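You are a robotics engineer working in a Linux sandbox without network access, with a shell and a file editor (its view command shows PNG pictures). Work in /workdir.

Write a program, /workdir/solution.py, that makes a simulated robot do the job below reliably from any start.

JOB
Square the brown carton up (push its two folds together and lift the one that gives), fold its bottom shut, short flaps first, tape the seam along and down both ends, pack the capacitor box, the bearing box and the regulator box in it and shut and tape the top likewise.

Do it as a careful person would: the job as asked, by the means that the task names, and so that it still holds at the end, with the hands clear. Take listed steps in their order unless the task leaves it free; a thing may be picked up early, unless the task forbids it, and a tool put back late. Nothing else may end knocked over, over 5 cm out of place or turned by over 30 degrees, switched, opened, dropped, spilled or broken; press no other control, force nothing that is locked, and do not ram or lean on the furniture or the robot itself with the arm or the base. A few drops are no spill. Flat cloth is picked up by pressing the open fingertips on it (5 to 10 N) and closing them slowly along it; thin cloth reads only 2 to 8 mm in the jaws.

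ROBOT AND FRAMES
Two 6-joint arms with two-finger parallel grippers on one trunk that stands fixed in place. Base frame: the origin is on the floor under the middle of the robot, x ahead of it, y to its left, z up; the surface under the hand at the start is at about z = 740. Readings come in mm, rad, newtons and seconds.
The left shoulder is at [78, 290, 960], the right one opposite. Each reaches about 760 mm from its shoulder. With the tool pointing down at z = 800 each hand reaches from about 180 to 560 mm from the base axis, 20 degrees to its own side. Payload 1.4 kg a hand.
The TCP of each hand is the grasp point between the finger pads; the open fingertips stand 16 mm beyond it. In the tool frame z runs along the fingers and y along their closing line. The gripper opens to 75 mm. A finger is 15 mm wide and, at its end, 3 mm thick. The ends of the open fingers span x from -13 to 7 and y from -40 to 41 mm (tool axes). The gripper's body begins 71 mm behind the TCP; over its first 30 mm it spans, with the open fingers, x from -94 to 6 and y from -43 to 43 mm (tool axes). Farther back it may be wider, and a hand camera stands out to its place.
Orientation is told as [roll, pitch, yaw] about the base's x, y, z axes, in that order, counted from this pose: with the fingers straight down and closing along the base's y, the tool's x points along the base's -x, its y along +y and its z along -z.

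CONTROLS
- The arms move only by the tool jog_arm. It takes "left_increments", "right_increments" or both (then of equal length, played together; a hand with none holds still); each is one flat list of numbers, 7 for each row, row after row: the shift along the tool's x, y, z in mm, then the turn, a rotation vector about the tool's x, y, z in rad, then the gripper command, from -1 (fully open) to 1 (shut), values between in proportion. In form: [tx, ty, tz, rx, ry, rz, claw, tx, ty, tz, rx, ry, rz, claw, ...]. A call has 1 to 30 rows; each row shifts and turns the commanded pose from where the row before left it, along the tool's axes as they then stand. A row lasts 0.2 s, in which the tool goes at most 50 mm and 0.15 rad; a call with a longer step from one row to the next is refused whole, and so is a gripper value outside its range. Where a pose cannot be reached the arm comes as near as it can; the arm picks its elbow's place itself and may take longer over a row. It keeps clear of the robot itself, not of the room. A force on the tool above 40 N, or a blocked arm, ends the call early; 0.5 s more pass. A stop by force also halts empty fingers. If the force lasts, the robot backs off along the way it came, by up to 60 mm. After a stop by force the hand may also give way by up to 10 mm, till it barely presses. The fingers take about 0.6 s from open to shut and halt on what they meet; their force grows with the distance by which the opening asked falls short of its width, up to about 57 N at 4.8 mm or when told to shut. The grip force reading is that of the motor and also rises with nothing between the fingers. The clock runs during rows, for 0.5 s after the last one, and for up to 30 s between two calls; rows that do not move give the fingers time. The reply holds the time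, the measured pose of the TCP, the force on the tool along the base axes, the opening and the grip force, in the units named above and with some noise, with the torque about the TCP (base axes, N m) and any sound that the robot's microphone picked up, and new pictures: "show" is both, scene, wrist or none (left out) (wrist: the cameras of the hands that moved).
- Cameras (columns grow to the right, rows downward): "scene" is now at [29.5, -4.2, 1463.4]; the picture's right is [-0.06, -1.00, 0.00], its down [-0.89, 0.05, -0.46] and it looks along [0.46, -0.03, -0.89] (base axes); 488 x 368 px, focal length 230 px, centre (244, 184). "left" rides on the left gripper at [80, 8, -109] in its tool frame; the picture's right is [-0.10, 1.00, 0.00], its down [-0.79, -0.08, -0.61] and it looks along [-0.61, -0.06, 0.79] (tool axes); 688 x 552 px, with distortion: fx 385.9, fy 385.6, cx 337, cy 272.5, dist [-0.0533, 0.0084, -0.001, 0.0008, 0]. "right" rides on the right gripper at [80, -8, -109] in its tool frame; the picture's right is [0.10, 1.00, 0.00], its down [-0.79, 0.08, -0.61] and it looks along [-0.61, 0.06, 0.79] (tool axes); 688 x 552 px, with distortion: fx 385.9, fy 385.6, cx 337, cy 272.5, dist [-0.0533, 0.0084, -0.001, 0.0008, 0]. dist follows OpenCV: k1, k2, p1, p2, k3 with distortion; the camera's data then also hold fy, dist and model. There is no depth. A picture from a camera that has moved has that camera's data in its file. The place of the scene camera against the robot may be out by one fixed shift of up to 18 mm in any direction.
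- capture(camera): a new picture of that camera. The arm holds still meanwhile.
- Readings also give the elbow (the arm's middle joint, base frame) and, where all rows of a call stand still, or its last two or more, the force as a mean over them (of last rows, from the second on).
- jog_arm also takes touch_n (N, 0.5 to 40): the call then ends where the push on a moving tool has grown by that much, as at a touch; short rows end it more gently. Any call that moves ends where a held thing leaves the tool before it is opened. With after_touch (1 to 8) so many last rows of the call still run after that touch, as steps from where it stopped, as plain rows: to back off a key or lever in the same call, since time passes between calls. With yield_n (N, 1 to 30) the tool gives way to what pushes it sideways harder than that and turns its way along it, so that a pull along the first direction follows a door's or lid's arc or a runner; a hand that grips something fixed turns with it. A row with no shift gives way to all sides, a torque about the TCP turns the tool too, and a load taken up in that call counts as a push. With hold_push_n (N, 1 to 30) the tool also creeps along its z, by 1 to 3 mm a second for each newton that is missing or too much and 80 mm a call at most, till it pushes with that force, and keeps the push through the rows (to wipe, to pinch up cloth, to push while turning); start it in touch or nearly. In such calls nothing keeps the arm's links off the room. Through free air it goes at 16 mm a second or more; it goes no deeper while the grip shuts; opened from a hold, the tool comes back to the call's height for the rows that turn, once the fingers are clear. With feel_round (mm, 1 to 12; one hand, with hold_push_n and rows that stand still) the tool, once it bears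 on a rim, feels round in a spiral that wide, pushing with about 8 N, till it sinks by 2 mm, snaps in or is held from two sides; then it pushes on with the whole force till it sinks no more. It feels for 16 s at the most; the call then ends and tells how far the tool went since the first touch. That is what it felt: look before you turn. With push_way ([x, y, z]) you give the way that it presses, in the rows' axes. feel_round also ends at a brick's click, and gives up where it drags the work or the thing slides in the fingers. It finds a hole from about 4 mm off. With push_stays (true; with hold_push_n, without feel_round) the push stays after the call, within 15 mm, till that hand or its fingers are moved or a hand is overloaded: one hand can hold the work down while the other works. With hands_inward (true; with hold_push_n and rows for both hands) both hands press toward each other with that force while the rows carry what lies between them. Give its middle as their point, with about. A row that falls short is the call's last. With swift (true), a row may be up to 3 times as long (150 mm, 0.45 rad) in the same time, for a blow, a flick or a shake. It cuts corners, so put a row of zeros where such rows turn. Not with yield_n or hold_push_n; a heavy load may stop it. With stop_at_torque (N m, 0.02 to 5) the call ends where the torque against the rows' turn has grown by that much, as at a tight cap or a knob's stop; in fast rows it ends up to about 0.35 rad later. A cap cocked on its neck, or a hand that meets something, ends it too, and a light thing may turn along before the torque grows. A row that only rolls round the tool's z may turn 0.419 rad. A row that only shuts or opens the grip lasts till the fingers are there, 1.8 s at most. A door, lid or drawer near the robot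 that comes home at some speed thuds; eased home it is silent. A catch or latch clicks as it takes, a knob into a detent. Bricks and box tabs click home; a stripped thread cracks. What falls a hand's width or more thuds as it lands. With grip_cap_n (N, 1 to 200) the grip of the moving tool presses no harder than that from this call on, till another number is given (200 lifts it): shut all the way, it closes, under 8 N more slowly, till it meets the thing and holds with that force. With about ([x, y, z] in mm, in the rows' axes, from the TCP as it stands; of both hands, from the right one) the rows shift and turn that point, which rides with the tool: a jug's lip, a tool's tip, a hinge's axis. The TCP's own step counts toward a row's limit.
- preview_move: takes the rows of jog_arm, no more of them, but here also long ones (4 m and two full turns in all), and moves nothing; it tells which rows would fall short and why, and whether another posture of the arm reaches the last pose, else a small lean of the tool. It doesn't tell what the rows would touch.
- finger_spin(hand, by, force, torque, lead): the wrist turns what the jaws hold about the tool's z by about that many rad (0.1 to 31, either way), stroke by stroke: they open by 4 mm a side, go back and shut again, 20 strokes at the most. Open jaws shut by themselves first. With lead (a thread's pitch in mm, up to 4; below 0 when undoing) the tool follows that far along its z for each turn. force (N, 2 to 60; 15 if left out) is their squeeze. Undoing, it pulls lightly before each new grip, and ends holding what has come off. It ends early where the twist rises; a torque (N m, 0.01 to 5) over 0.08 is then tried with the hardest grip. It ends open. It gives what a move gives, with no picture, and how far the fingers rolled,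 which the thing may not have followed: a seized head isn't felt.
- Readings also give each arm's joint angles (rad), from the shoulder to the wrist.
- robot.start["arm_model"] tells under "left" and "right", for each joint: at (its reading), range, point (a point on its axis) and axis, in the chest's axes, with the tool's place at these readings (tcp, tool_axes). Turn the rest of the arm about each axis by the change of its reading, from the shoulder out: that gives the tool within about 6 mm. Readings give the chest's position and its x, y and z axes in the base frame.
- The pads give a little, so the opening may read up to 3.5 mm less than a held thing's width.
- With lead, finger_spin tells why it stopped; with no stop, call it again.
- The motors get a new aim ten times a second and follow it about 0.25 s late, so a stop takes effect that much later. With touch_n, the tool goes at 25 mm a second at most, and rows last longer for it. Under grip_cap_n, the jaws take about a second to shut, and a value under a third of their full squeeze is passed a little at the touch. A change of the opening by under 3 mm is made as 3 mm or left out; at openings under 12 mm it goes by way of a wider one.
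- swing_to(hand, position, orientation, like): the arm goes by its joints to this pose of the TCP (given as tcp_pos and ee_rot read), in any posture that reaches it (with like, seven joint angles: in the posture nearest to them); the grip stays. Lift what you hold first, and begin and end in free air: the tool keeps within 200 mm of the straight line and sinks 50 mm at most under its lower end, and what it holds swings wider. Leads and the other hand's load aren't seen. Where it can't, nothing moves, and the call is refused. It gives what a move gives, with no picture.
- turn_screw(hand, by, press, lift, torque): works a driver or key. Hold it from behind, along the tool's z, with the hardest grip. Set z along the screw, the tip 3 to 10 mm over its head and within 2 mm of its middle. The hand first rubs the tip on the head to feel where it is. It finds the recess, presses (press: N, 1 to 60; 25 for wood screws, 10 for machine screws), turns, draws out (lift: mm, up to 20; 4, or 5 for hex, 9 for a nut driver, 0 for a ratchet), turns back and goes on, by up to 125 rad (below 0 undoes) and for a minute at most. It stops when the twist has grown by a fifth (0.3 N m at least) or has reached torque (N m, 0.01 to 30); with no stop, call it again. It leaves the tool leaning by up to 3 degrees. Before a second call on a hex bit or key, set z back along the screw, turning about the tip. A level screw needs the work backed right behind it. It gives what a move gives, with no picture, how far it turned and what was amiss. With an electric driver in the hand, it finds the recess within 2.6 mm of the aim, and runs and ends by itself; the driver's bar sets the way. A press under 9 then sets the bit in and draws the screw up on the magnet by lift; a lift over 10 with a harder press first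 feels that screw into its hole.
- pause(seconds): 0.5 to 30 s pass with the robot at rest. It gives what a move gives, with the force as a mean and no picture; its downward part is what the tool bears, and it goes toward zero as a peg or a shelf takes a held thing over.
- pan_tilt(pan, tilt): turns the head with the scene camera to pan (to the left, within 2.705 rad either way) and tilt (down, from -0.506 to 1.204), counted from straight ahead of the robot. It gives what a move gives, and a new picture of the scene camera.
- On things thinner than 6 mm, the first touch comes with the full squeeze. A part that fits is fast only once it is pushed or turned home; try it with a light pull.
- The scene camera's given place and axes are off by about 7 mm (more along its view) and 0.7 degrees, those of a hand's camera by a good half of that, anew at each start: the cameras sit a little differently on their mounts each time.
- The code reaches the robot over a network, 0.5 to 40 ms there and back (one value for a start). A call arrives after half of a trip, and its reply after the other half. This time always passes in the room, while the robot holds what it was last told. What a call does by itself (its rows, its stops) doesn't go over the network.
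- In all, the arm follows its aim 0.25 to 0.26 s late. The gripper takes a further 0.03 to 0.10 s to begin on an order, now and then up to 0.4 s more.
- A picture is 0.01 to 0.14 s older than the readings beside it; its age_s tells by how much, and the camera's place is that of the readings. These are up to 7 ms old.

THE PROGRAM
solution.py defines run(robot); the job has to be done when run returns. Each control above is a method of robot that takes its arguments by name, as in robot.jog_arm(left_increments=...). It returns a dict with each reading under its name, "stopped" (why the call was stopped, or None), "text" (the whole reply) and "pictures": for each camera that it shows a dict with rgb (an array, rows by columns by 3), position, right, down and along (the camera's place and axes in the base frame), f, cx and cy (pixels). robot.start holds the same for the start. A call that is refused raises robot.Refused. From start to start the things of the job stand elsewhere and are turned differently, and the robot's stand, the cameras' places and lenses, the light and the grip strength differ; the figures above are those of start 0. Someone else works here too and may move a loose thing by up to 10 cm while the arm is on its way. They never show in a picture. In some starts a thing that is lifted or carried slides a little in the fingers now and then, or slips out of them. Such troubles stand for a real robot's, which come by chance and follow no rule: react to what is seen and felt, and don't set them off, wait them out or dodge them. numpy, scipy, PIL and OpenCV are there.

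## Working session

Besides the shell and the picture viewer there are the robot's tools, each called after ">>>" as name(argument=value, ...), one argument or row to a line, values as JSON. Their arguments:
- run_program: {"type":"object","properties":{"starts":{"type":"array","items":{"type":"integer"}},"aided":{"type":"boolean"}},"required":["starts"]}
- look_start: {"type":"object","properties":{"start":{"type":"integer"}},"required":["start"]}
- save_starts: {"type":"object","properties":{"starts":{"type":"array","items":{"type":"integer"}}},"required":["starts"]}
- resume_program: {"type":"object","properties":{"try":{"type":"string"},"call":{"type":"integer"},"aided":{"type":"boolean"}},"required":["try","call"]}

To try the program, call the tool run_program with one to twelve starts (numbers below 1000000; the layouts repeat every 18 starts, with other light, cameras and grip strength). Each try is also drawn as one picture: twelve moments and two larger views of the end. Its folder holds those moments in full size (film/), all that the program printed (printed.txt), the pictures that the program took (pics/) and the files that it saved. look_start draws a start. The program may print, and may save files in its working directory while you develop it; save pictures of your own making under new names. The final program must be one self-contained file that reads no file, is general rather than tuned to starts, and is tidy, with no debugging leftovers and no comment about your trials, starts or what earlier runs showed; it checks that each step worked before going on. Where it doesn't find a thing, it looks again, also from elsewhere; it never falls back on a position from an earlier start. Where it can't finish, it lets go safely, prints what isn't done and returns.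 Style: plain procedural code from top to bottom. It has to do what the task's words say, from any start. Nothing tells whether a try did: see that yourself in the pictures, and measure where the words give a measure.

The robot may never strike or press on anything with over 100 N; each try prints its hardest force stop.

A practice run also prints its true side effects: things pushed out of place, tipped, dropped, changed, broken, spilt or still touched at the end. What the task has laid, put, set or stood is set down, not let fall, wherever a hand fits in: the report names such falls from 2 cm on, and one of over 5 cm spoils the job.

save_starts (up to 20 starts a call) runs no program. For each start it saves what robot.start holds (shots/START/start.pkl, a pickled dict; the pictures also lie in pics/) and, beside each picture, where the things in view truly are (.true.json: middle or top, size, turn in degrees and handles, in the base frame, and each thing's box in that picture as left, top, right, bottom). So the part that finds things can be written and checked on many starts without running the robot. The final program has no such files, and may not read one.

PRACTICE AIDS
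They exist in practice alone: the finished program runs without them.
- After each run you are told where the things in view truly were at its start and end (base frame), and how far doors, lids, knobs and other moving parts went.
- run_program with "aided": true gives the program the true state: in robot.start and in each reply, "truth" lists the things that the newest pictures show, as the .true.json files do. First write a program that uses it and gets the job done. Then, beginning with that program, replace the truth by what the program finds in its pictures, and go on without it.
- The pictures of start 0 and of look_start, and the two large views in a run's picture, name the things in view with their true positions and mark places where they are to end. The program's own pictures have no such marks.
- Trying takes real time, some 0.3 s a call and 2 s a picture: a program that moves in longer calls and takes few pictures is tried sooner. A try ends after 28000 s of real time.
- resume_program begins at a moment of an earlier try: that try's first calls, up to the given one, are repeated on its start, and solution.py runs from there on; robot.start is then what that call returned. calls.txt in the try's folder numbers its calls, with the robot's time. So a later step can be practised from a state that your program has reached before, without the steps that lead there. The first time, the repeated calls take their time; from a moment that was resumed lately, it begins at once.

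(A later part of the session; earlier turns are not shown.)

>>> run_program(
  starts=[365,366,367,368,369,370,371,372,373,374,375,376],
)

```text
start 365: the program ran to its end; ended at 943 s after 640 calls; force stops 0; side effects: none; picture: runs/185_start365/film.png
truly, at the start (base frame, mm): brown carton middle [459.0, -12.0, 742.0], turned -102.0 degrees; capacitor box middle [323.0, 314.0, 758.0], turned -18.0 degrees; brown carton inside top [415.0, -3.0, 818.0], turned -102.0 degrees; bearing box middle [310.0, 151.0, 754.0], turned 96.0 degrees; regulator box middle [514.0, 247.0, 762.0], turned 131.0 degrees; brown carton back bottom flap middle [342.0, -141.0, 751.0], turned to 0.0 degrees (shut 90.0, open 0.0); brown carton front bottom flap middle [372.0, 5.0, 742.0], turned to 0.0 degrees (shut 90.0, open 0.0); brown carton left bottom flap middle [383.0, 39.0, 748.0], turned to 0.0 degrees (shut 90.0, open 0.0); brown carton back wall middle [429.0, -159.0, 751.0], turned to 178.0 degrees (shut 90.0, open 0.0); brown carton left wall middle [466.0, 22.0, 748.0], turned to 2.0 degrees (shut 90.0, open 0.0); brown carton back top flap middle [516.0, -177.0, 751.0], turned to 0.0 degrees (shut 90.0, open 0.0); brown carton front top flap middle [546.0, -30.0, 742.0], turned to 0.0 degrees (shut 90.0, open 0.0); brown carton left top flap middle [549.0, 5.0, 748.0], turned to 0.0 degrees (shut 90.0, open 0.0)
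truly, at the end (base frame, mm): brown carton middle [514.0, -60.0, 792.0], turned -86.0 degrees; red tape gun middle [525.0, -470.0, 769.0], turned 9.0 degrees; brown carton left wall middle [430.0, 43.0, 792.0], turned to 87.4 degrees (shut 90.0, open 0.0); brown carton left top flap middle [434.0, 5.0, 836.0], turned to 94.4 degrees (shut 90.0, open 0.0); brown carton right wall middle [445.0, -180.0, 792.0], turned to 87.4 degrees (shut 90.0, open 0.0)
truly, parts that move: brown carton back bottom flap turns from 90 (shut) to 0 (open) degrees: 0 at the start, -6.6 to 90.6 on the way, 90 at the end; brown carton front bottom flap turns from 90 (shut) to 0 (open) degrees: 0 at the start, -2.9 to 90.5 on the way, 90 at the end; brown carton left bottom flap turns from 90 (shut) to 0 (open) degrees: 0 at the start, 0 to 172 on the way, 89.8 at the end; brown carton back wall turns from 90 (shut) to 0 (open) degrees: 178 at the start, 45 to 178 on the way, 92.6 at the end; brown carton left wall turns from 90 (shut) to 0 (open) degrees: 2 at the start, 2 to 135 on the way, 87.4 at the end; brown carton back top flap turns from 90 (shut) to 0 (open) degrees: 0 at the start, -3 to 90.5 on the way, 90.4 at the end; brown carton front top flap turns from 90 (shut) to 0 (open) degrees: 0 at the start, -6.1 to 90.4 on the way, 90.4 at the end; brown carton left top flap turns from 90 (shut) to 0 (open) degrees: 0 at the start, -0.2 to 172 on the way, 94.4 at the end
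The carton is packed, shut and taped.

start 366: the program ran to its end; ended at 982 s after 664 calls; force stops 0; side effects: none; picture: runs/185_start366/film.png
truly, at the start (base frame, mm): brown carton middle [375.0, -150.0, 742.0], turned -81.0 degrees; capacitor box middle [348.0, 160.0, 758.0], turned -73.0 degrees; brown carton inside top [331.0, -157.0, 818.0], turned -81.0 degrees; bearing box middle [414.0, 45.0, 754.0], turned 22.0 degrees; regulator box middle [502.0, 148.0, 762.0], turned 177.0 degrees; brown carton left wall middle [369.0, -115.0, 748.0], turned to 2.0 degrees (shut 90.0, open 0.0); brown carton left bottom flap middle [285.0, -129.0, 748.0], turned to 0.0 degrees (shut 90.0, open 0.0); brown carton front bottom flap middle [287.0, -164.0, 742.0], turned to 0.0 degrees (shut 90.0, open 0.0); brown carton back wall middle [399.0, -298.0, 751.0], turned to 178.0 degrees (shut 90.0, open 0.0); brown carton left top flap middle [453.0, -101.0, 748.0], turned to 0.0 degrees (shut 90.0, open 0.0); brown carton front top flap middle [463.0, -135.0, 742.0], turned to 0.0 degrees (shut 90.0, open 0.0); brown carton back bottom flap middle [311.0, -312.0, 751.0], turned to 0.0 degrees (shut 90.0, open 0.0); brown carton back top flap middle [487.0, -283.0, 751.0], turned to 0.0 degrees (shut 90.0, open 0.0); carton leaflet middle [707.0, -111.0, 873.0], turned -91.0 degrees
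truly, at the end (base frame, mm): brown carton middle [511.0, -67.0, 792.0], turned -89.0 degrees; brown carton left wall middle [431.0, 40.0, 792.0], turned to 87.4 degrees (shut 90.0, open 0.0); brown carton left top flap middle [434.0, 2.0, 839.0], turned to 90.7 degrees (shut 90.0, open 0.0); red tape gun middle [551.0, -603.0, 769.0], turned 15.0 degrees
truly, parts that move: brown carton left wall turns from 90 (shut) to 0 (open) degrees: 2 at the start, 2 to 135 on the way, 87.4 at the end; brown carton left bottom flap turns from 90 (shut) to 0 (open) degrees: 0 at the start, 0 to 172 on the way, 89.7 at the end; brown carton front bottom flap turns from 90 (shut) to 0 (open) degrees: 0 at the start, -10.6 to 90.4 on the way, 90 at the end; brown carton back wall turns from 90 (shut) to 0 (open) degrees: 178 at the start, 45 to 178 on the way, 92.6 at the end; brown carton left top flap turns from 90 (shut) to 0 (open) degrees: 0 at the start, -1.9 to 169.9 on the way, 90.7 at the end; brown carton front top flap turns from 90 (shut) to 0 (open) degrees: 0 at the start, -6.3 to 90.3 on the way, 90.2 at the end; brown carton back bottom flap turns from 90 (shut) to 0 (open) degrees: 0 at the start, -5.8 to 90.4 on the way, 90.1 at the end; brown carton back top flap turns from 90 (shut) to 0 (open) degrees: 0 at the start, -5.9 to 90.5 on the way, 90.4 at the end
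The carton is packed, shut and taped.

start 367: the program ran to its end; ended at 940 s after 622 calls; force stops 0; side effects: none; picture: runs/185_start367/film.png
truly, at the start (base frame, mm): brown carton middle [340.0, -215.0, 742.0], turned -99.0 degrees; capacitor box middle [398.0, 137.0, 758.0], turned -139.0 degrees; brown carton inside top [296.0, -208.0, 818.0], turned -99.0 degrees; bearing box middle [274.0, 27.0, 754.0], turned -77.0 degrees; regulator box middle [506.0, 126.0, 762.0], turned 81.0 degrees; brown carton left wall middle [346.0, -180.0, 748.0], turned to 2.0 degrees (shut 90.0, open 0.0); brown carton front bottom flap middle [253.0, -200.0, 742.0], turned to 0.0 degrees (shut 90.0, open 0.0); brown carton left bottom flap middle [262.0, -166.0, 748.0], turned to 0.0 degrees (shut 90.0, open 0.0); brown carton back wall middle [316.0, -363.0, 751.0], turned to 178.0 degrees (shut 90.0, open 0.0); brown carton back bottom flap middle [228.0, -348.0, 751.0], turned to 0.0 degrees (shut 90.0, open 0.0); brown carton front top flap middle [428.0, -229.0, 742.0], turned to 0.0 degrees (shut 90.0, open 0.0); brown carton left top flap middle [430.0, -194.0, 748.0], turned to 0.0 degrees (shut 90.0, open 0.0); brown carton back top flap middle [404.0, -377.0, 751.0], turned to 0.0 degrees (shut 90.0, open 0.0); red tape gun middle [354.0, -616.0, 769.0], turned 10.0 degrees; carton leaflet middle [719.0, -250.0, 873.0], turned -90.0 degrees
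truly, at the end (base frame, mm): brown carton middle [509.0, -66.0, 792.0], turned -87.0 degrees; red tape gun middle [360.0, -622.0, 769.0], turned 9.0 degrees; brown carton left wall middle [428.0, 39.0, 792.0], turned to 87.4 degrees (shut 90.0, open 0.0); brown carton left top flap middle [431.0, 1.0, 837.0], turned to 93.8 degrees (shut 90.0, open 0.0)
truly, parts that move: brown carton left wall turns from 90 (shut) to 0 (open) degrees: 2 at the start, 2 to 133.2 on the way, 87.4 at the end; brown carton front bottom flap turns from 90 (shut) to 0 (open) degrees: 0 at the start, -4.8 to 90.4 on the way, 90.2 at the end; brown carton left bottom flap turns from 90 (shut) to 0 (open) degrees: 0 at the start, 0 to 172 on the way, 89.7 at the end; brown carton back wall turns from 90 (shut) to 0 (open) degrees: 178 at the start, 46.8 to 178 on the way, 92.6 at the end; brown carton back bottom flap turns from 90 (shut) to 0 (open) degrees: 0 at the start, -6 to 90.4 on the way, 90.1 at the end; brown carton front top flap turns from 90 (shut) to 0 (open) degrees: 0 at the start, -5.6 to 90.4 on the way, 90.4 at the end; brown carton left top flap turns from 90 (shut) to 0 (open) degrees: 0 at the start, -1.5 to 172 on the way, 93.8 at the end; brown carton back top flap turns from 90 (shut) to 0 (open) degrees: 0 at the start, -2.2 to 90.4 on the way, 90.4 at the end
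The carton is packed, shut and taped.

start 368: the program ran to its end; ended at 915 s after 612 calls; force stops 0; side effects: none; picture: runs/185_start368/film.png
truly, at the start (base frame, mm): brown carton middle [539.0, -193.0, 742.0], turned -103.0 degrees; capacitor box middle [351.0, -29.0, 758.0], turned 142.0 degrees; brown carton inside top [496.0, -183.0, 818.0], turned -103.0 degrees; bearing box middle [372.0, 69.0, 754.0], turned 58.0 degrees; regulator box middle [543.0, 102.0, 762.0], turned -100.0 degrees; brown carton back bottom flap middle [418.0, -319.0, 751.0], turned to 0.0 degrees (shut 90.0, open 0.0); brown carton front bottom flap middle [453.0, -173.0, 742.0], turned to 0.0 degrees (shut 90.0, open 0.0); brown carton left bottom flap middle [464.0, -140.0, 748.0], turned to 0.0 degrees (shut 90.0, open 0.0); brown carton back wall middle [505.0, -339.0, 751.0], turned to 178.0 degrees (shut 90.0, open 0.0); brown carton left wall middle [547.0, -159.0, 748.0], turned to 2.0 degrees (shut 90.0, open 0.0); brown carton back top flap middle [591.0, -360.0, 751.0], turned to 0.0 degrees (shut 90.0, open 0.0); brown carton front top flap middle [626.0, -214.0, 742.0], turned to 0.0 degrees (shut 90.0, open 0.0); brown carton left top flap middle [630.0, -179.0, 748.0], turned to 0.0 degrees (shut 90.0, open 0.0)
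truly, at the end (base frame, mm): brown carton middle [515.0, -77.0, 792.0], turned -91.0 degrees; brown carton left wall middle [440.0, 35.0, 792.0], turned to 88.5 degrees (shut 90.0, open 0.0)
truly, parts that move: brown carton back bottom flap turns from 90 (shut) to 0 (open) degrees: 0 at the start, -2.5 to 90.3 on the way, 90.1 at the end; brown carton front bottom flap turns from 90 (shut) to 0 (open) degrees: 0 at the start, -12.1 to 90.3 on the way, 90.1 at the end; brown carton left bottom flap turns from 90 (shut) to 0 (open) degrees: 0 at the start, 0 to 165.7 on the way, 89.8 at the end; brown carton back wall turns from 90 (shut) to 0 (open) degrees: 178 at the start, 45 to 178 on the way, 91.5 at the end; brown carton left wall turns from 90 (shut) to 0 (open) degrees: 2 at the start, 2 to 135 on the way, 88.5 at the end; brown carton back top flap turns from 90 (shut) to 0 (open) degrees: 0 at the start, -8.7 to 90.4 on the way, 90.4 at the end; brown carton front top flap turns from 90 (shut) to 0 (open) degrees: 0 at the start, -3.9 to 90.4 on the way, 90.4 at the end; brown carton left top flap turns from 90 (shut) to 0 (open) degrees: 0 at the start, -3 to 161.6 on the way, 90.7 at the end
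The carton is packed, shut and taped.

start 369: the program ran to its end; ended at 987 s after 646 calls; force stops 0; side effects: none; picture: runs/185_start369/film.png
truly, at the start (base frame, mm): brown carton middle [476.0, -199.0, 742.0], turned -76.0 degrees; capacitor box middle [268.0, -6.0, 758.0], turned -163.0 degrees; brown carton inside top [433.0, -210.0, 818.0], turned -76.0 degrees; bearing box middle [277.0, -84.0, 754.0], turned -130.0 degrees; regulator box middle [531.0, 12.0, 762.0], turned -88.0 degrees; brown carton front bottom flap middle [390.0, -221.0, 742.0], turned to 0.0 degrees (shut 90.0, open 0.0); brown carton left bottom flap middle [385.0, -186.0, 748.0], turned to 0.0 degrees (shut 90.0, open 0.0); brown carton back bottom flap middle [428.0, -366.0, 751.0], turned to 0.0 degrees (shut 90.0, open 0.0); brown carton left wall middle [467.0, -165.0, 748.0], turned to 2.0 degrees (shut 90.0, open 0.0); brown carton back wall middle [514.0, -344.0, 751.0], turned to 178.0 degrees (shut 90.0, open 0.0); brown carton left top flap middle [550.0, -143.0, 748.0], turned to 0.0 degrees (shut 90.0, open 0.0); brown carton front top flap middle [562.0, -177.0, 742.0], turned to 0.0 degrees (shut 90.0, open 0.0); brown carton back top flap middle [600.0, -322.0, 751.0], turned to 0.0 degrees (shut 90.0, open 0.0)
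truly, at the end (base frame, mm): brown carton middle [511.0, -67.0, 792.0], turned -89.0 degrees; red tape gun middle [367.0, -669.0, 769.0], turned 16.0 degrees; brown carton left wall middle [433.0, 41.0, 792.0], turned to 87.4 degrees (shut 90.0, open 0.0); brown carton left top flap middle [435.0, 2.0, 839.0], turned to 90.5 degrees (shut 90.0, open 0.0)
truly, parts that move: brown carton front bottom flap turns from 90 (shut) to 0 (open) degrees: 0 at the start, -6.9 to 90.4 on the way, 90 at the end; brown carton left bottom flap turns from 90 (shut) to 0 (open) degrees: 0 at the start, -0.2 to 172 on the way, 89.7 at the end; brown carton back bottom flap turns from 90 (shut) to 0 (open) degrees: 0 at the start, -7.9 to 90.3 on the way, 90.2 at the end; brown carton left wall turns from 90 (shut) to 0 (open) degrees: 2 at the start, 2 to 135 on the way, 87.4 at the end; brown carton back wall turns from 90 (shut) to 0 (open) degrees: 178 at the start, 45 to 178 on the way, 92.6 at the end; brown carton left top flap turns from 90 (shut) to 0 (open) degrees: 0 at the start, -1.4 to 172 on the way, 90.5 at the end; brown carton front top flap turns from 90 (shut) to 0 (open) degrees: 0 at the start, -4.9 to 90.3 on the way, 90.3 at the end; brown carton back top flap turns from 90 (shut) to 0 (open) degrees: 0 at the start, -7 to 90.4 on the way, 90.3 at the end
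The carton is packed, shut and taped.

start 370: the program ran to its end; ended at 996 s after 669 calls; force stops 0; side effects: none; picture: runs/185_start370/film.png
truly, at the start (base frame, mm): brown carton middle [290.0, -125.0, 742.0], turned -90.0 degrees; capacitor box middle [424.0, 26.0, 758.0], turned -12.0 degrees; brown carton inside top [245.0, -125.0, 818.0], turned -90.0 degrees; bearing box middle [283.0, 155.0, 754.0], turned -90.0 degrees; regulator box middle [427.0, 170.0, 762.0], turned -36.0 degrees; brown carton front top flap middle [379.0, -125.0, 742.0], turned to 0.0 degrees (shut 90.0, open 0.0); brown carton back top flap middle [379.0, -275.0, 751.0], turned to 0.0 degrees (shut 90.0, open 0.0); brown carton left top flap middle [375.0, -90.0, 748.0], turned to 0.0 degrees (shut 90.0, open 0.0); brown carton back wall middle [290.0, -275.0, 751.0], turned to 178.0 degrees (shut 90.0, open 0.0); brown carton left wall middle [290.0, -90.0, 748.0], turned to 2.0 degrees (shut 90.0, open 0.0); brown carton left bottom flap middle [205.0, -90.0, 748.0], turned to 0.0 degrees (shut 90.0, open 0.0); brown carton front bottom flap middle [201.0, -125.0, 742.0], turned to 0.0 degrees (shut 90.0, open 0.0); brown carton back bottom flap middle [201.0, -275.0, 751.0], turned to 0.0 degrees (shut 90.0, open 0.0); carton leaflet middle [669.0, -200.0, 873.0], turned -90.0 degrees; red tape gun middle [304.0, -566.0, 769.0], turned 10.0 degrees
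truly, at the end (base frame, mm): brown carton middle [512.0, -76.0, 792.0], turned -90.0 degrees; red tape gun middle [297.0, -562.0, 769.0], turned 14.0 degrees; brown carton left wall middle [434.0, 32.0, 792.0], turned to 87.4 degrees (shut 90.0, open 0.0)
truly, parts that move: brown carton front top flap turns from 90 (shut) to 0 (open) degrees: 0 at the start, -4.1 to 89.8 on the way, 89.8 at the end; brown carton back top flap turns from 90 (shut) to 0 (open) degrees: 0 at the start, -8.4 to 90.3 on the way, 90.3 at the end; brown carton left top flap turns from 90 (shut) to 0 (open) degrees: 0 at the start, 0 to 172 on the way, 95.7 at the end; brown carton back wall turns from 90 (shut) to 0 (open) degrees: 178 at the start, 45 to 178 on the way, 92.6 at the end; brown carton left wall turns from 90 (shut) to 0 (open) degrees: 2 at the start, 2 to 135 on the way, 87.4 at the end; brown carton left bottom flap turns from 90 (shut) to 0 (open) degrees: 0 at the start, 0 to 172 on the way, 93.8 at the end; brown carton front bottom flap turns from 90 (shut) to 0 (open) degrees: 0 at the start, -13.1 to 90.5 on the way, 90 at the end; brown carton back bottom flap turns from 90 (shut) to 0 (open) degrees: 0 at the start, -4.6 to 90 on the way, 89.9 at the end
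The carton is packed, shut and taped.

start 371: the program ran to its end; ended at 962 s after 655 calls; force stops 0; side effects: none; picture: runs/185_start371/film.png
truly, at the start (base frame, mm): brown carton middle [340.0, -143.0, 742.0], turned -88.0 degrees; capacitor box middle [232.0, 101.0, 758.0], turned -39.0 degrees; brown carton inside top [296.0, -145.0, 818.0], turned -88.0 degrees; bearing box middle [504.0, 117.0, 754.0], turned 130.0 degrees; regulator box middle [437.0, 233.0, 762.0], turned -48.0 degrees; brown carton left bottom flap middle [254.0, -112.0, 748.0], turned to 0.0 degrees (shut 90.0, open 0.0); brown carton front bottom flap middle [251.0, -147.0, 742.0], turned to 0.0 degrees (shut 90.0, open 0.0); brown carton left wall middle [339.0, -108.0, 748.0], turned to 2.0 degrees (shut 90.0, open 0.0); brown carton back bottom flap middle [258.0, -297.0, 751.0], turned to 0.0 degrees (shut 90.0, open 0.0); brown carton back wall middle [346.0, -293.0, 751.0], turned to 178.0 degrees (shut 90.0, open 0.0); brown carton left top flap middle [423.0, -105.0, 748.0], turned to 0.0 degrees (shut 90.0, open 0.0); brown carton front top flap middle [429.0, -140.0, 742.0], turned to 0.0 degrees (shut 90.0, open 0.0); brown carton back top flap middle [435.0, -289.0, 751.0], turned to 0.0 degrees (shut 90.0, open 0.0)
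truly, at the end (base frame, mm): brown carton middle [503.0, -62.0, 792.0], turned -88.0 degrees; red tape gun middle [361.0, -551.0, 769.0], turned 0.0 degrees; brown carton left wall middle [421.0, 43.0, 792.0], turned to 87.4 degrees (shut 90.0, open 0.0); brown carton left top flap middle [424.0, 5.0, 835.0], turned to 96.9 degrees (shut 90.0, open 0.0)
truly, parts that move: brown carton left bottom flap turns from 90 (shut) to 0 (open) degrees: 0 at the start, -0.1 to 172 on the way, 89.7 at the end; brown carton front bottom flap turns from 90 (shut) to 0 (open) degrees: 0 at the start, -6.4 to 90.3 on the way, 90.1 at the end; brown carton left wall turns from 90 (shut) to 0 (open) degrees: 2 at the start, 2 to 135 on the way, 87.4 at the end; brown carton back bottom flap turns from 90 (shut) to 0 (open) degrees: 0 at the start, -10.5 to 90.3 on the way, 90.1 at the end; brown carton back wall turns from 90 (shut) to 0 (open) degrees: 178 at the start, 45 to 178 on the way, 92.6 at the end; brown carton left top flap turns from 90 (shut) to 0 (open) degrees: 0 at the start, 0 to 172 on the way, 96.9 at the end; brown carton front top flap turns from 90 (shut) to 0 (open) degrees: 0 at the start, -6.6 to 90.5 on the way, 90.5 at the end; brown carton back top flap turns from 90 (shut) to 0 (open) degrees: 0 at the start, -4.7 to 90.4 on the way, 90.3 at the end
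The carton is packed, shut and taped.

start 372: the program ran to its end; ended at 924 s after 622 calls; force stops 0; side effects: none; picture: runs/185_start372/film.png
truly, at the start (base frame, mm): brown carton middle [437.0, -228.0, 742.0], turned -83.0 degrees; capacitor box middle [405.0, -35.0, 758.0], turned -55.0 degrees; brown carton inside top [393.0, -233.0, 818.0], turned -83.0 degrees; bearing box middle [550.0, -30.0, 754.0], turned -40.0 degrees; regulator box middle [605.0, 68.0, 762.0], turned -153.0 degrees; brown carton left bottom flap middle [349.0, -203.0, 748.0], turned to 0.0 degrees (shut 90.0, open 0.0); brown carton front bottom flap middle [349.0, -239.0, 742.0], turned to 0.0 degrees (shut 90.0, open 0.0); brown carton back bottom flap middle [367.0, -387.0, 751.0], turned to 0.0 degrees (shut 90.0, open 0.0); brown carton left wall middle [433.0, -193.0, 748.0], turned to 2.0 degrees (shut 90.0, open 0.0); brown carton back wall middle [455.0, -377.0, 751.0], turned to 178.0 degrees (shut 90.0, open 0.0); brown carton left top flap middle [517.0, -183.0, 748.0], turned to 0.0 degrees (shut 90.0, open 0.0); brown carton front top flap middle [525.0, -217.0, 742.0], turned to 0.0 degrees (shut 90.0, open 0.0); brown carton back top flap middle [543.0, -366.0, 751.0], turned to 0.0 degrees (shut 90.0, open 0.0)
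truly, at the end (base frame, mm): red tape gun middle [491.0, -645.0, 769.0], turned 4.0 degrees; brown carton left wall middle [447.0, 31.0, 792.0], turned to 87.4 degrees (shut 90.0, open 0.0)
truly, parts that move: brown carton left bottom flap turns from 90 (shut) to 0 (open) degrees: 0 at the start, 0 to 172 on the way, 89.8 at the end; brown carton front bottom flap turns from 90 (shut) to 0 (open) degrees: 0 at the start, -9.7 to 90.4 on the way, 90.1 at the end; brown carton back bottom flap turns from 90 (shut) to 0 (open) degrees: 0 at the start, -6.2 to 90.5 on the way, 90.2 at the end; brown carton left wall turns from 90 (shut) to 0 (open) degrees: 2 at the start, 2 to 132 on the way, 87.4 at the end; brown carton back wall turns from 90 (shut) to 0 (open) degrees: 178 at the start, 48 to 178 on the way, 92.6 at the end; brown carton left top flap turns from 90 (shut) to 0 (open) degrees: 0 at the start, -4.2 to 171 on the way, 91 at the end; brown carton front top flap turns from 90 (shut) to 0 (open) degrees: 0 at the start, -6.4 to 90.2 on the way, 90.2 at the end; brown carton back top flap turns from 90 (shut) to 0 (open) degrees: 0 at the start, -9.1 to 90.4 on the way, 90.4 at the end
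The carton is packed, shut and taped.

start 373: the program ran to its end; ended at 1055 s after 743 calls; force stops 0; side effects: none; picture: runs/185_start373/film.png
truly, at the start (base frame, mm): brown carton middle [468.0, -87.0, 742.0], turned -102.0 degrees; capacitor box middle [257.0, 167.0, 758.0], turned -68.0 degrees; brown carton inside top [425.0, -78.0, 818.0], turned -102.0 degrees; bearing box middle [605.0, 115.0, 754.0], turned -73.0 degrees; regulator box middle [409.0, 190.0, 762.0], turned 120.0 degrees; brown carton back bottom flap middle [350.0, -215.0, 751.0], turned to 0.0 degrees (shut 90.0, open 0.0); brown carton front bottom flap middle [381.0, -69.0, 742.0], turned to 0.0 degrees (shut 90.0, open 0.0); brown carton left bottom flap middle [392.0, -35.0, 748.0], turned to 0.0 degrees (shut 90.0, open 0.0); brown carton back wall middle [437.0, -234.0, 751.0], turned to 178.0 degrees (shut 90.0, open 0.0); brown carton left wall middle [475.0, -53.0, 748.0], turned to 2.0 degrees (shut 90.0, open 0.0); brown carton back top flap middle [524.0, -252.0, 751.0], turned to 0.0 degrees (shut 90.0, open 0.0); brown carton front top flap middle [555.0, -106.0, 742.0], turned to 0.0 degrees (shut 90.0, open 0.0); brown carton left top flap middle [559.0, -70.0, 748.0], turned to 0.0 degrees (shut 90.0, open 0.0)
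truly, at the end (base frame, mm): brown carton middle [508.0, -63.0, 792.0], turned -87.0 degrees; red tape gun middle [410.0, -569.0, 769.0], turned 10.0 degrees; brown carton left wall middle [425.0, 41.0, 792.0], turned to 87.4 degrees (shut 90.0, open 0.0); brown carton left top flap middle [429.0, 3.0, 836.0], turned to 94.5 degrees (shut 90.0, open 0.0)
truly, parts that move: brown carton back bottom flap turns from 90 (shut) to 0 (open) degrees: 0 at the start, -6.1 to 90.4 on the way, 90.2 at the end; brown carton front bottom flap turns from 90 (shut) to 0 (open) degrees: 0 at the start, -6.8 to 90.4 on the way, 90.1 at the end; brown carton left bottom flap turns from 90 (shut) to 0 (open) degrees: 0 at the start, 0 to 172 on the way, 91.3 at the end; brown carton back wall turns from 90 (shut) to 0 (open) degrees: 178 at the start, 45 to 178 on the way, 92.6 at the end; brown carton left wall turns from 90 (shut) to 0 (open) degrees: 2 at the start, 2 to 135 on the way, 87.4 at the end; brown carton back top flap turns from 90 (shut) to 0 (open) degrees: 0 at the start, -4.8 to 90.5 on the way, 90.4 at the end; brown carton front top flap turns from 90 (shut) to 0 (open) degrees: 0 at the start, -4.9 to 90.4 on the way, 90.4 at the end; brown carton left top flap turns from 90 (shut) to 0 (open) degrees: 0 at the start, 0 to 172 on the way, 94.5 at the end
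The carton is packed, shut and taped.

start 374: the program ran to its end; ended at 974 s after 651 calls; force stops 0; side effects: none; picture: runs/185_start374/film.png
truly, at the start (base frame, mm): brown carton middle [417.0, -188.0, 742.0], turned -61.0 degrees; capacitor box middle [414.0, 105.0, 758.0], turned -90.0 degrees; brown carton inside top [378.0, -210.0, 818.0], turned -61.0 degrees; bearing box middle [513.0, 166.0, 754.0], turned 126.0 degrees; regulator box middle [618.0, -21.0, 762.0], turned -139.0 degrees; brown carton left bottom flap middle [325.0, -199.0, 748.0], turned to 0.0 degrees (shut 90.0, open 0.0); brown carton front bottom flap middle [339.0, -231.0, 742.0], turned to 0.0 degrees (shut 90.0, open 0.0); brown carton left wall middle [400.0, -158.0, 748.0], turned to 2.0 degrees (shut 90.0, open 0.0); brown carton back bottom flap middle [412.0, -362.0, 751.0], turned to 0.0 degrees (shut 90.0, open 0.0); brown carton back wall middle [489.0, -319.0, 751.0], turned to 178.0 degrees (shut 90.0, open 0.0); brown carton left top flap middle [474.0, -116.0, 748.0], turned to 0.0 degrees (shut 90.0, open 0.0); brown carton front top flap middle [495.0, -145.0, 742.0], turned to 0.0 degrees (shut 90.0, open 0.0); brown carton back top flap middle [567.0, -276.0, 751.0], turned to 0.0 degrees (shut 90.0, open 0.0)
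truly, at the end (base frame, mm): brown carton middle [508.0, -65.0, 792.0], turned -89.0 degrees; red tape gun middle [466.0, -629.0, 769.0], turned 2.0 degrees; brown carton left wall middle [429.0, 41.0, 792.0], turned to 87.4 degrees (shut 90.0, open 0.0); brown carton left top flap middle [431.0, 4.0, 835.0], turned to 95.9 degrees (shut 90.0, open 0.0)
truly, parts that move: brown carton left bottom flap turns from 90 (shut) to 0 (open) degrees: 0 at the start, 0 to 172 on the way, 89.8 at the end; brown carton front bottom flap turns from 90 (shut) to 0 (open) degrees: 0 at the start, -9.1 to 90.5 on the way, 90.1 at the end; brown carton left wall turns from 90 (shut) to 0 (open) degrees: 2 at the start, 2 to 135 on the way, 87.4 at the end; brown carton back bottom flap turns from 90 (shut) to 0 (open) degrees: 0 at the start, -4.9 to 90.5 on the way, 90.2 at the end; brown carton back wall turns from 90 (shut) to 0 (open) degrees: 178 at the start, 45 to 178 on the way, 92.6 at the end; brown carton left top flap turns from 90 (shut) to 0 (open) degrees: 0 at the start, 0 to 172 on the way, 95.9 at the end; brown carton front top flap turns from 90 (shut) to 0 (open) degrees: 0 at the start, -5.3 to 90.3 on the way, 90.2 at the end; brown carton back top flap turns from 90 (shut) to 0 (open) degrees: 0 at the start, -6.3 to 90.5 on the way, 90.4 at the end
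The carton is packed, shut and taped.

start 375: the program ran to its end; ended at 929 s after 627 calls; force stops 0; side effects: none; picture: runs/185_start375/film.png
truly, at the start (base frame, mm): brown carton middle [350.0, 5.0, 742.0], turned -85.0 degrees; capacitor box middle [532.0, 264.0, 758.0], turned 0.0 degrees; brown carton inside top [306.0, 2.0, 818.0], turned -85.0 degrees; bearing box middle [614.0, 100.0, 754.0], turned 90.0 degrees; regulator box middle [438.0, 223.0, 762.0], turned 109.0 degrees; brown carton back wall middle [362.0, -144.0, 751.0], turned to 178.0 degrees (shut 90.0, open 0.0); brown carton back bottom flap middle [274.0, -151.0, 751.0], turned to 0.0 degrees (shut 90.0, open 0.0); brown carton front bottom flap middle [262.0, -2.0, 742.0], turned to 0.0 degrees (shut 90.0, open 0.0); brown carton left wall middle [348.0, 40.0, 748.0], turned to 2.0 degrees (shut 90.0, open 0.0); brown carton back top flap middle [451.0, -137.0, 751.0], turned to 0.0 degrees (shut 90.0, open 0.0); brown carton left bottom flap middle [263.0, 33.0, 748.0], turned to 0.0 degrees (shut 90.0, open 0.0); brown carton front top flap middle [439.0, 12.0, 742.0], turned to 0.0 degrees (shut 90.0, open 0.0); brown carton left top flap middle [432.0, 47.0, 748.0], turned to 0.0 degrees (shut 90.0, open 0.0)
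truly, at the end (base frame, mm): brown carton middle [514.0, -62.0, 792.0], turned -87.0 degrees; red tape gun middle [530.0, -499.0, 769.0], turned 26.0 degrees; brown carton left wall middle [431.0, 42.0, 792.0], turned to 87.4 degrees (shut 90.0, open 0.0); brown carton left top flap middle [435.0, 5.0, 836.0], turned to 95.2 degrees (shut 90.0, open 0.0)
truly, parts that move: brown carton back wall turns from 90 (shut) to 0 (open) degrees: 178 at the start, 45 to 178 on the way, 92.6 at the end; brown carton back bottom flap turns from 90 (shut) to 0 (open) degrees: 0 at the start, -5.8 to 90.4 on the way, 90.2 at the end; brown carton front bottom flap turns from 90 (shut) to 0 (open) degrees: 0 at the start, -8.8 to 90.5 on the way, 90.1 at the end; brown carton left wall turns from 90 (shut) to 0 (open) degrees: 2 at the start, 2 to 135 on the way, 87.4 at the end; brown carton back top flap turns from 90 (shut) to 0 (open) degrees: 0 at the start, -4.2 to 90.4 on the way, 90.4 at the end; brown carton left bottom flap turns from 90 (shut) to 0 (open) degrees: 0 at the start, 0 to 172 on the way, 89.8 at the end; brown carton front top flap turns from 90 (shut) to 0 (open) degrees: 0 at the start, -5.1 to 90.5 on the way, 90.4 at the end; brown carton left top flap turns from 90 (shut) to 0 (open) degrees: 0 at the start, 0 to 172 on the way, 95.2 at the end
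The carton is packed, shut and taped.

start 376: the program ran to its end; ended at 930 s after 635 calls; force stops 0; side effects: none; picture: runs/185_start376/film.png
truly, at the start (base frame, mm): brown carton middle [375.0, -67.0, 742.0], turned -87.0 degrees; capacitor box middle [365.0, 196.0, 758.0], turned -130.0 degrees; brown carton inside top [330.0, -69.0, 818.0], turned -87.0 degrees; bearing box middle [471.0, 190.0, 754.0], turned 100.0 degrees; regulator box middle [423.0, 92.0, 762.0], turned 172.0 degrees; brown carton back wall middle [382.0, -217.0, 751.0], turned to 178.0 degrees (shut 90.0, open 0.0); brown carton back bottom flap middle [293.0, -221.0, 751.0], turned to 0.0 degrees (shut 90.0, open 0.0); brown carton back top flap middle [471.0, -213.0, 751.0], turned to 0.0 degrees (shut 90.0, open 0.0); brown carton front bottom flap middle [286.0, -72.0, 742.0], turned to 0.0 degrees (shut 90.0, open 0.0); brown carton left wall middle [373.0, -32.0, 748.0], turned to 2.0 degrees (shut 90.0, open 0.0); brown carton left bottom flap middle [288.0, -36.0, 748.0], turned to 0.0 degrees (shut 90.0, open 0.0); brown carton front top flap middle [463.0, -63.0, 742.0], turned to 0.0 degrees (shut 90.0, open 0.0); brown carton left top flap middle [458.0, -28.0, 748.0], turned to 0.0 degrees (shut 90.0, open 0.0); red tape gun middle [374.0, -470.0, 769.0], turned 10.0 degrees; carton leaflet middle [748.0, -53.0, 873.0], turned -87.0 degrees
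truly, at the end (base frame, mm): brown carton middle [514.0, -77.0, 792.0], turned -91.0 degrees; red tape gun middle [375.0, -471.0, 769.0], turned 12.0 degrees; brown carton left wall middle [438.0, 35.0, 792.0], turned to 89.0 degrees (shut 90.0, open 0.0)
truly, parts that move: brown carton back wall turns from 90 (shut) to 0 (open) degrees: 178 at the start, 45.1 to 178 on the way, 91 at the end; brown carton back bottom flap turns from 90 (shut) to 0 (open) degrees: 0 at the start, -4.4 to 90.3 on the way, 90 at the end; brown carton back top flap turns from 90 (shut) to 0 (open) degrees: 0 at the start, -6.5 to 90.6 on the way, 90.5 at the end; brown carton front bottom flap turns from 90 (shut) to 0 (open) degrees: 0 at the start, -12.5 to 90.4 on the way, 90.1 at the end; brown carton left wall turns from 90 (shut) to 0 (open) degrees: 2 at the start, 2 to 134.9 on the way, 89 at the end; brown carton left bottom flap turns from 90 (shut) to 0 (open) degrees: 0 at the start, 0 to 168.4 on the way, 89.7 at the end; brown carton front top flap turns from 90 (shut) to 0 (open) degrees: 0 at the start, -5.6 to 90.3 on the way, 90.3 at the end; brown carton left top flap turns from 90 (shut) to 0 (open) degrees: 0 at the start, -5.2 to 161 on the way, 91.6 at the end
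The carton is packed, shut and taped.
```

```bash
cd /workdir && cat dev/verify.py | head -60; echo ----; cat dev/tails.py | head -50; echo ----; cat dev/events.py | head -40; echo ----; python3 dev/verify.py 185; python3 dev/tails.py 185; python3 dev/events.py 185
```

```text
import cv2,glob,sys,re,numpy as np
def hsv(f): return cv2.cvtColor(cv2.imread(f),cv2.COLOR_BGR2HSV).astype(int)
def cnt(h,mid,sp,s): return int(((abs(h[...,0]*2-mid)<sp)&(h[...,1]>s)&(h[...,2]>25)).sum())
tiles=[]
for d in sorted(glob.glob(f'runs/{sys.argv[1]}_start*')):
    fs=sorted(glob.glob(d+'/pics/*.png')); seq=''.join(re.search(r'_(\w)\w*\.png',f.split('/')[-1])[1] for f in fs)
    # longest run of scene pictures = slide back, turn over, stand up
    m=max(re.finditer('s+',seq),key=lambda m:len(m[0]))
    bottom=fs[m.start()+8]
    # last left picture before the next right picture = last box sighted in the carton
    r=seq.index('r',m.end()); packed=fs[seq.rindex('l',0,r)]
    inside=fs[seq.rindex('l',0,r)+1]
    end=[f for f in fs if 'scene' in f][-1]
    a=cv2.resize(cv2.imread(bottom)[90:230,150:330],(245,190)); b=cv2.resize(cv2.imread(packed),(245,190)); c=cv2.resize(cv2.imread(end)[70:290,140:470],(285,190))
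    cv2.putText(a,d[-3:],(3,15),0,.55,(0,0,255),2)
    tiles.append(np.hstack([a,b,c]))
tiles+=[tiles[0]*0]*(len(tiles)%2)
cv2.imwrite('pics/s.png',np.vstack([np.hstack(tiles[i:i+2]) for i in range(0,len(tiles),2)]))
----
import cv2,glob,sys,re,os,numpy as np
tiles=[]
for d in sorted(glob.glob(f'runs/{sys.argv[1]}_start*')):
    fs=sorted(glob.glob(d+'/pics/*.png'),key=lambda f:int(os.path.basename(f).split('_')[0])); seq=''.join(re.search(r'_(\w)\w*\.png',f.split('/')[-1])[1] for f in fs)
    m=max(re.finditer('s+',seq),key=lambda m:len(m[0]))
    r=seq.index('r',m.end()); l=seq.index('l',r); last=seq.rindex('l')
    ims=[cv2.imread(fs[r])[::-1,::-1][150:,120:620],cv2.imread(fs[l])[::-1,::-1][150:,70:570],cv2.imread(fs[last+3])[100:240,200:360],cv2.imread(fs[last+1])[100:240,200:360]]
    ims=[cv2.resize(i,(160,130),interpolation=cv2.INTER_AREA) for i in ims[:3]]
    cv2.putText(ims[0],d[-3:],(3,15),0,.55,(0,0,255),2); tiles.append(np.hstack(ims))
cv2.imwrite('pics/t.png',np.vstack([np.hstack(tiles[i:i+3]) for i in range(0,len(tiles),3)]))
----
import sys,glob,os,cv2,numpy as np
rows=[]
for d in sorted(glob.glob(f'runs/{sys.argv[1]}_start*')):
    calls=[l.split() for l in open(d+'/calls.txt') if l[0].isdigit()]
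    fs=sorted(glob.glob(d+'/pics/*.png'),key=lambda f:int(os.path.basename(f).split('_')[0]))[3:]
    pc=[int(c[0]) for c in calls if c[-1] in('capture','pan_tilt')]
    assert len(pc)==len(fs),(d,len(pc),len(fs))
    last=-99
    for c in calls:
        n=int(c[0])
        if c[-1]=='swing_to':
            if n-last>8:
                k=int(np.searchsorted(pc,n)); t=[]
                print(d,n,' '.join(f'{x[0]}:{x[1]}{x[-1][0]}' for x in calls[pc[k-1]-1:n]))
                for i in range(k-3,k+3):
                    if i>=len(fs): t.append(np.zeros((190,250,3),np.uint8)); continue
                    im=cv2.imread(fs[i]); im=im[60:310,90:440] if im.shape[1]==488 else im[::-1,::-1]
                    im=cv2.resize(im,(250,190),interpolation=cv2.INTER_AREA); cv2.putText(im,f'{d[-3:]} call {pc[i]}',(3,14),0,.45,(0,255,255) if i<k else (0,0,255),1); t.append(im)
                rows.append(np.hstack(t))
            last=n
cv2.imwrite('pics/s.png',np.vstack(rows))
----
runs/185_start373 30 20:20.1c 21:22.9j 22:24.3j 23:25.1j 24:28.2j 25:28.9j 26:29.8j 27:30.8j 28:31.9j 29:32.8j 30:33.5s
runs/185_start373 50 40:43.4c 41:46.0j 42:46.9j 43:49.7j 44:51.2j 45:51.9j 46:52.6j 47:53.5j 48:54.2j 49:55.1j 50:55.8s
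runs/185_start373 460 450:628.6c 451:631.2j 452:633.4j 453:634.2j 454:637.9j 455:638.6j 456:639.3j 457:640.2j 458:640.9j 459:641.8j 460:642.5s
```

```bash
cd /workdir && cp pics/s.png pics/e185.png && python3 dev/verify.py 185 && cp pics/s.png pics/v185.png && cp pics/t.png pics/t185.png && for d in runs/185_start*; do echo $d $(cat $d/printed.txt); done
```

```text
runs/185_start365 The carton is packed, shut and taped.
runs/185_start366 The carton is packed, shut and taped.
runs/185_start367 The carton is packed, shut and taped.
runs/185_start368 The carton is packed, shut and taped.
runs/185_start369 The carton is packed, shut and taped.
runs/185_start370 The carton is packed, shut and taped.
runs/185_start371 The carton is packed, shut and taped.
runs/185_start372 The carton is packed, shut and taped.
runs/185_start373 The carton is packed, shut and taped.
runs/185_start374 The carton is packed, shut and taped.
runs/185_start375 The carton is packed, shut and taped.
runs/185_start376 The carton is packed, shut and taped.
```

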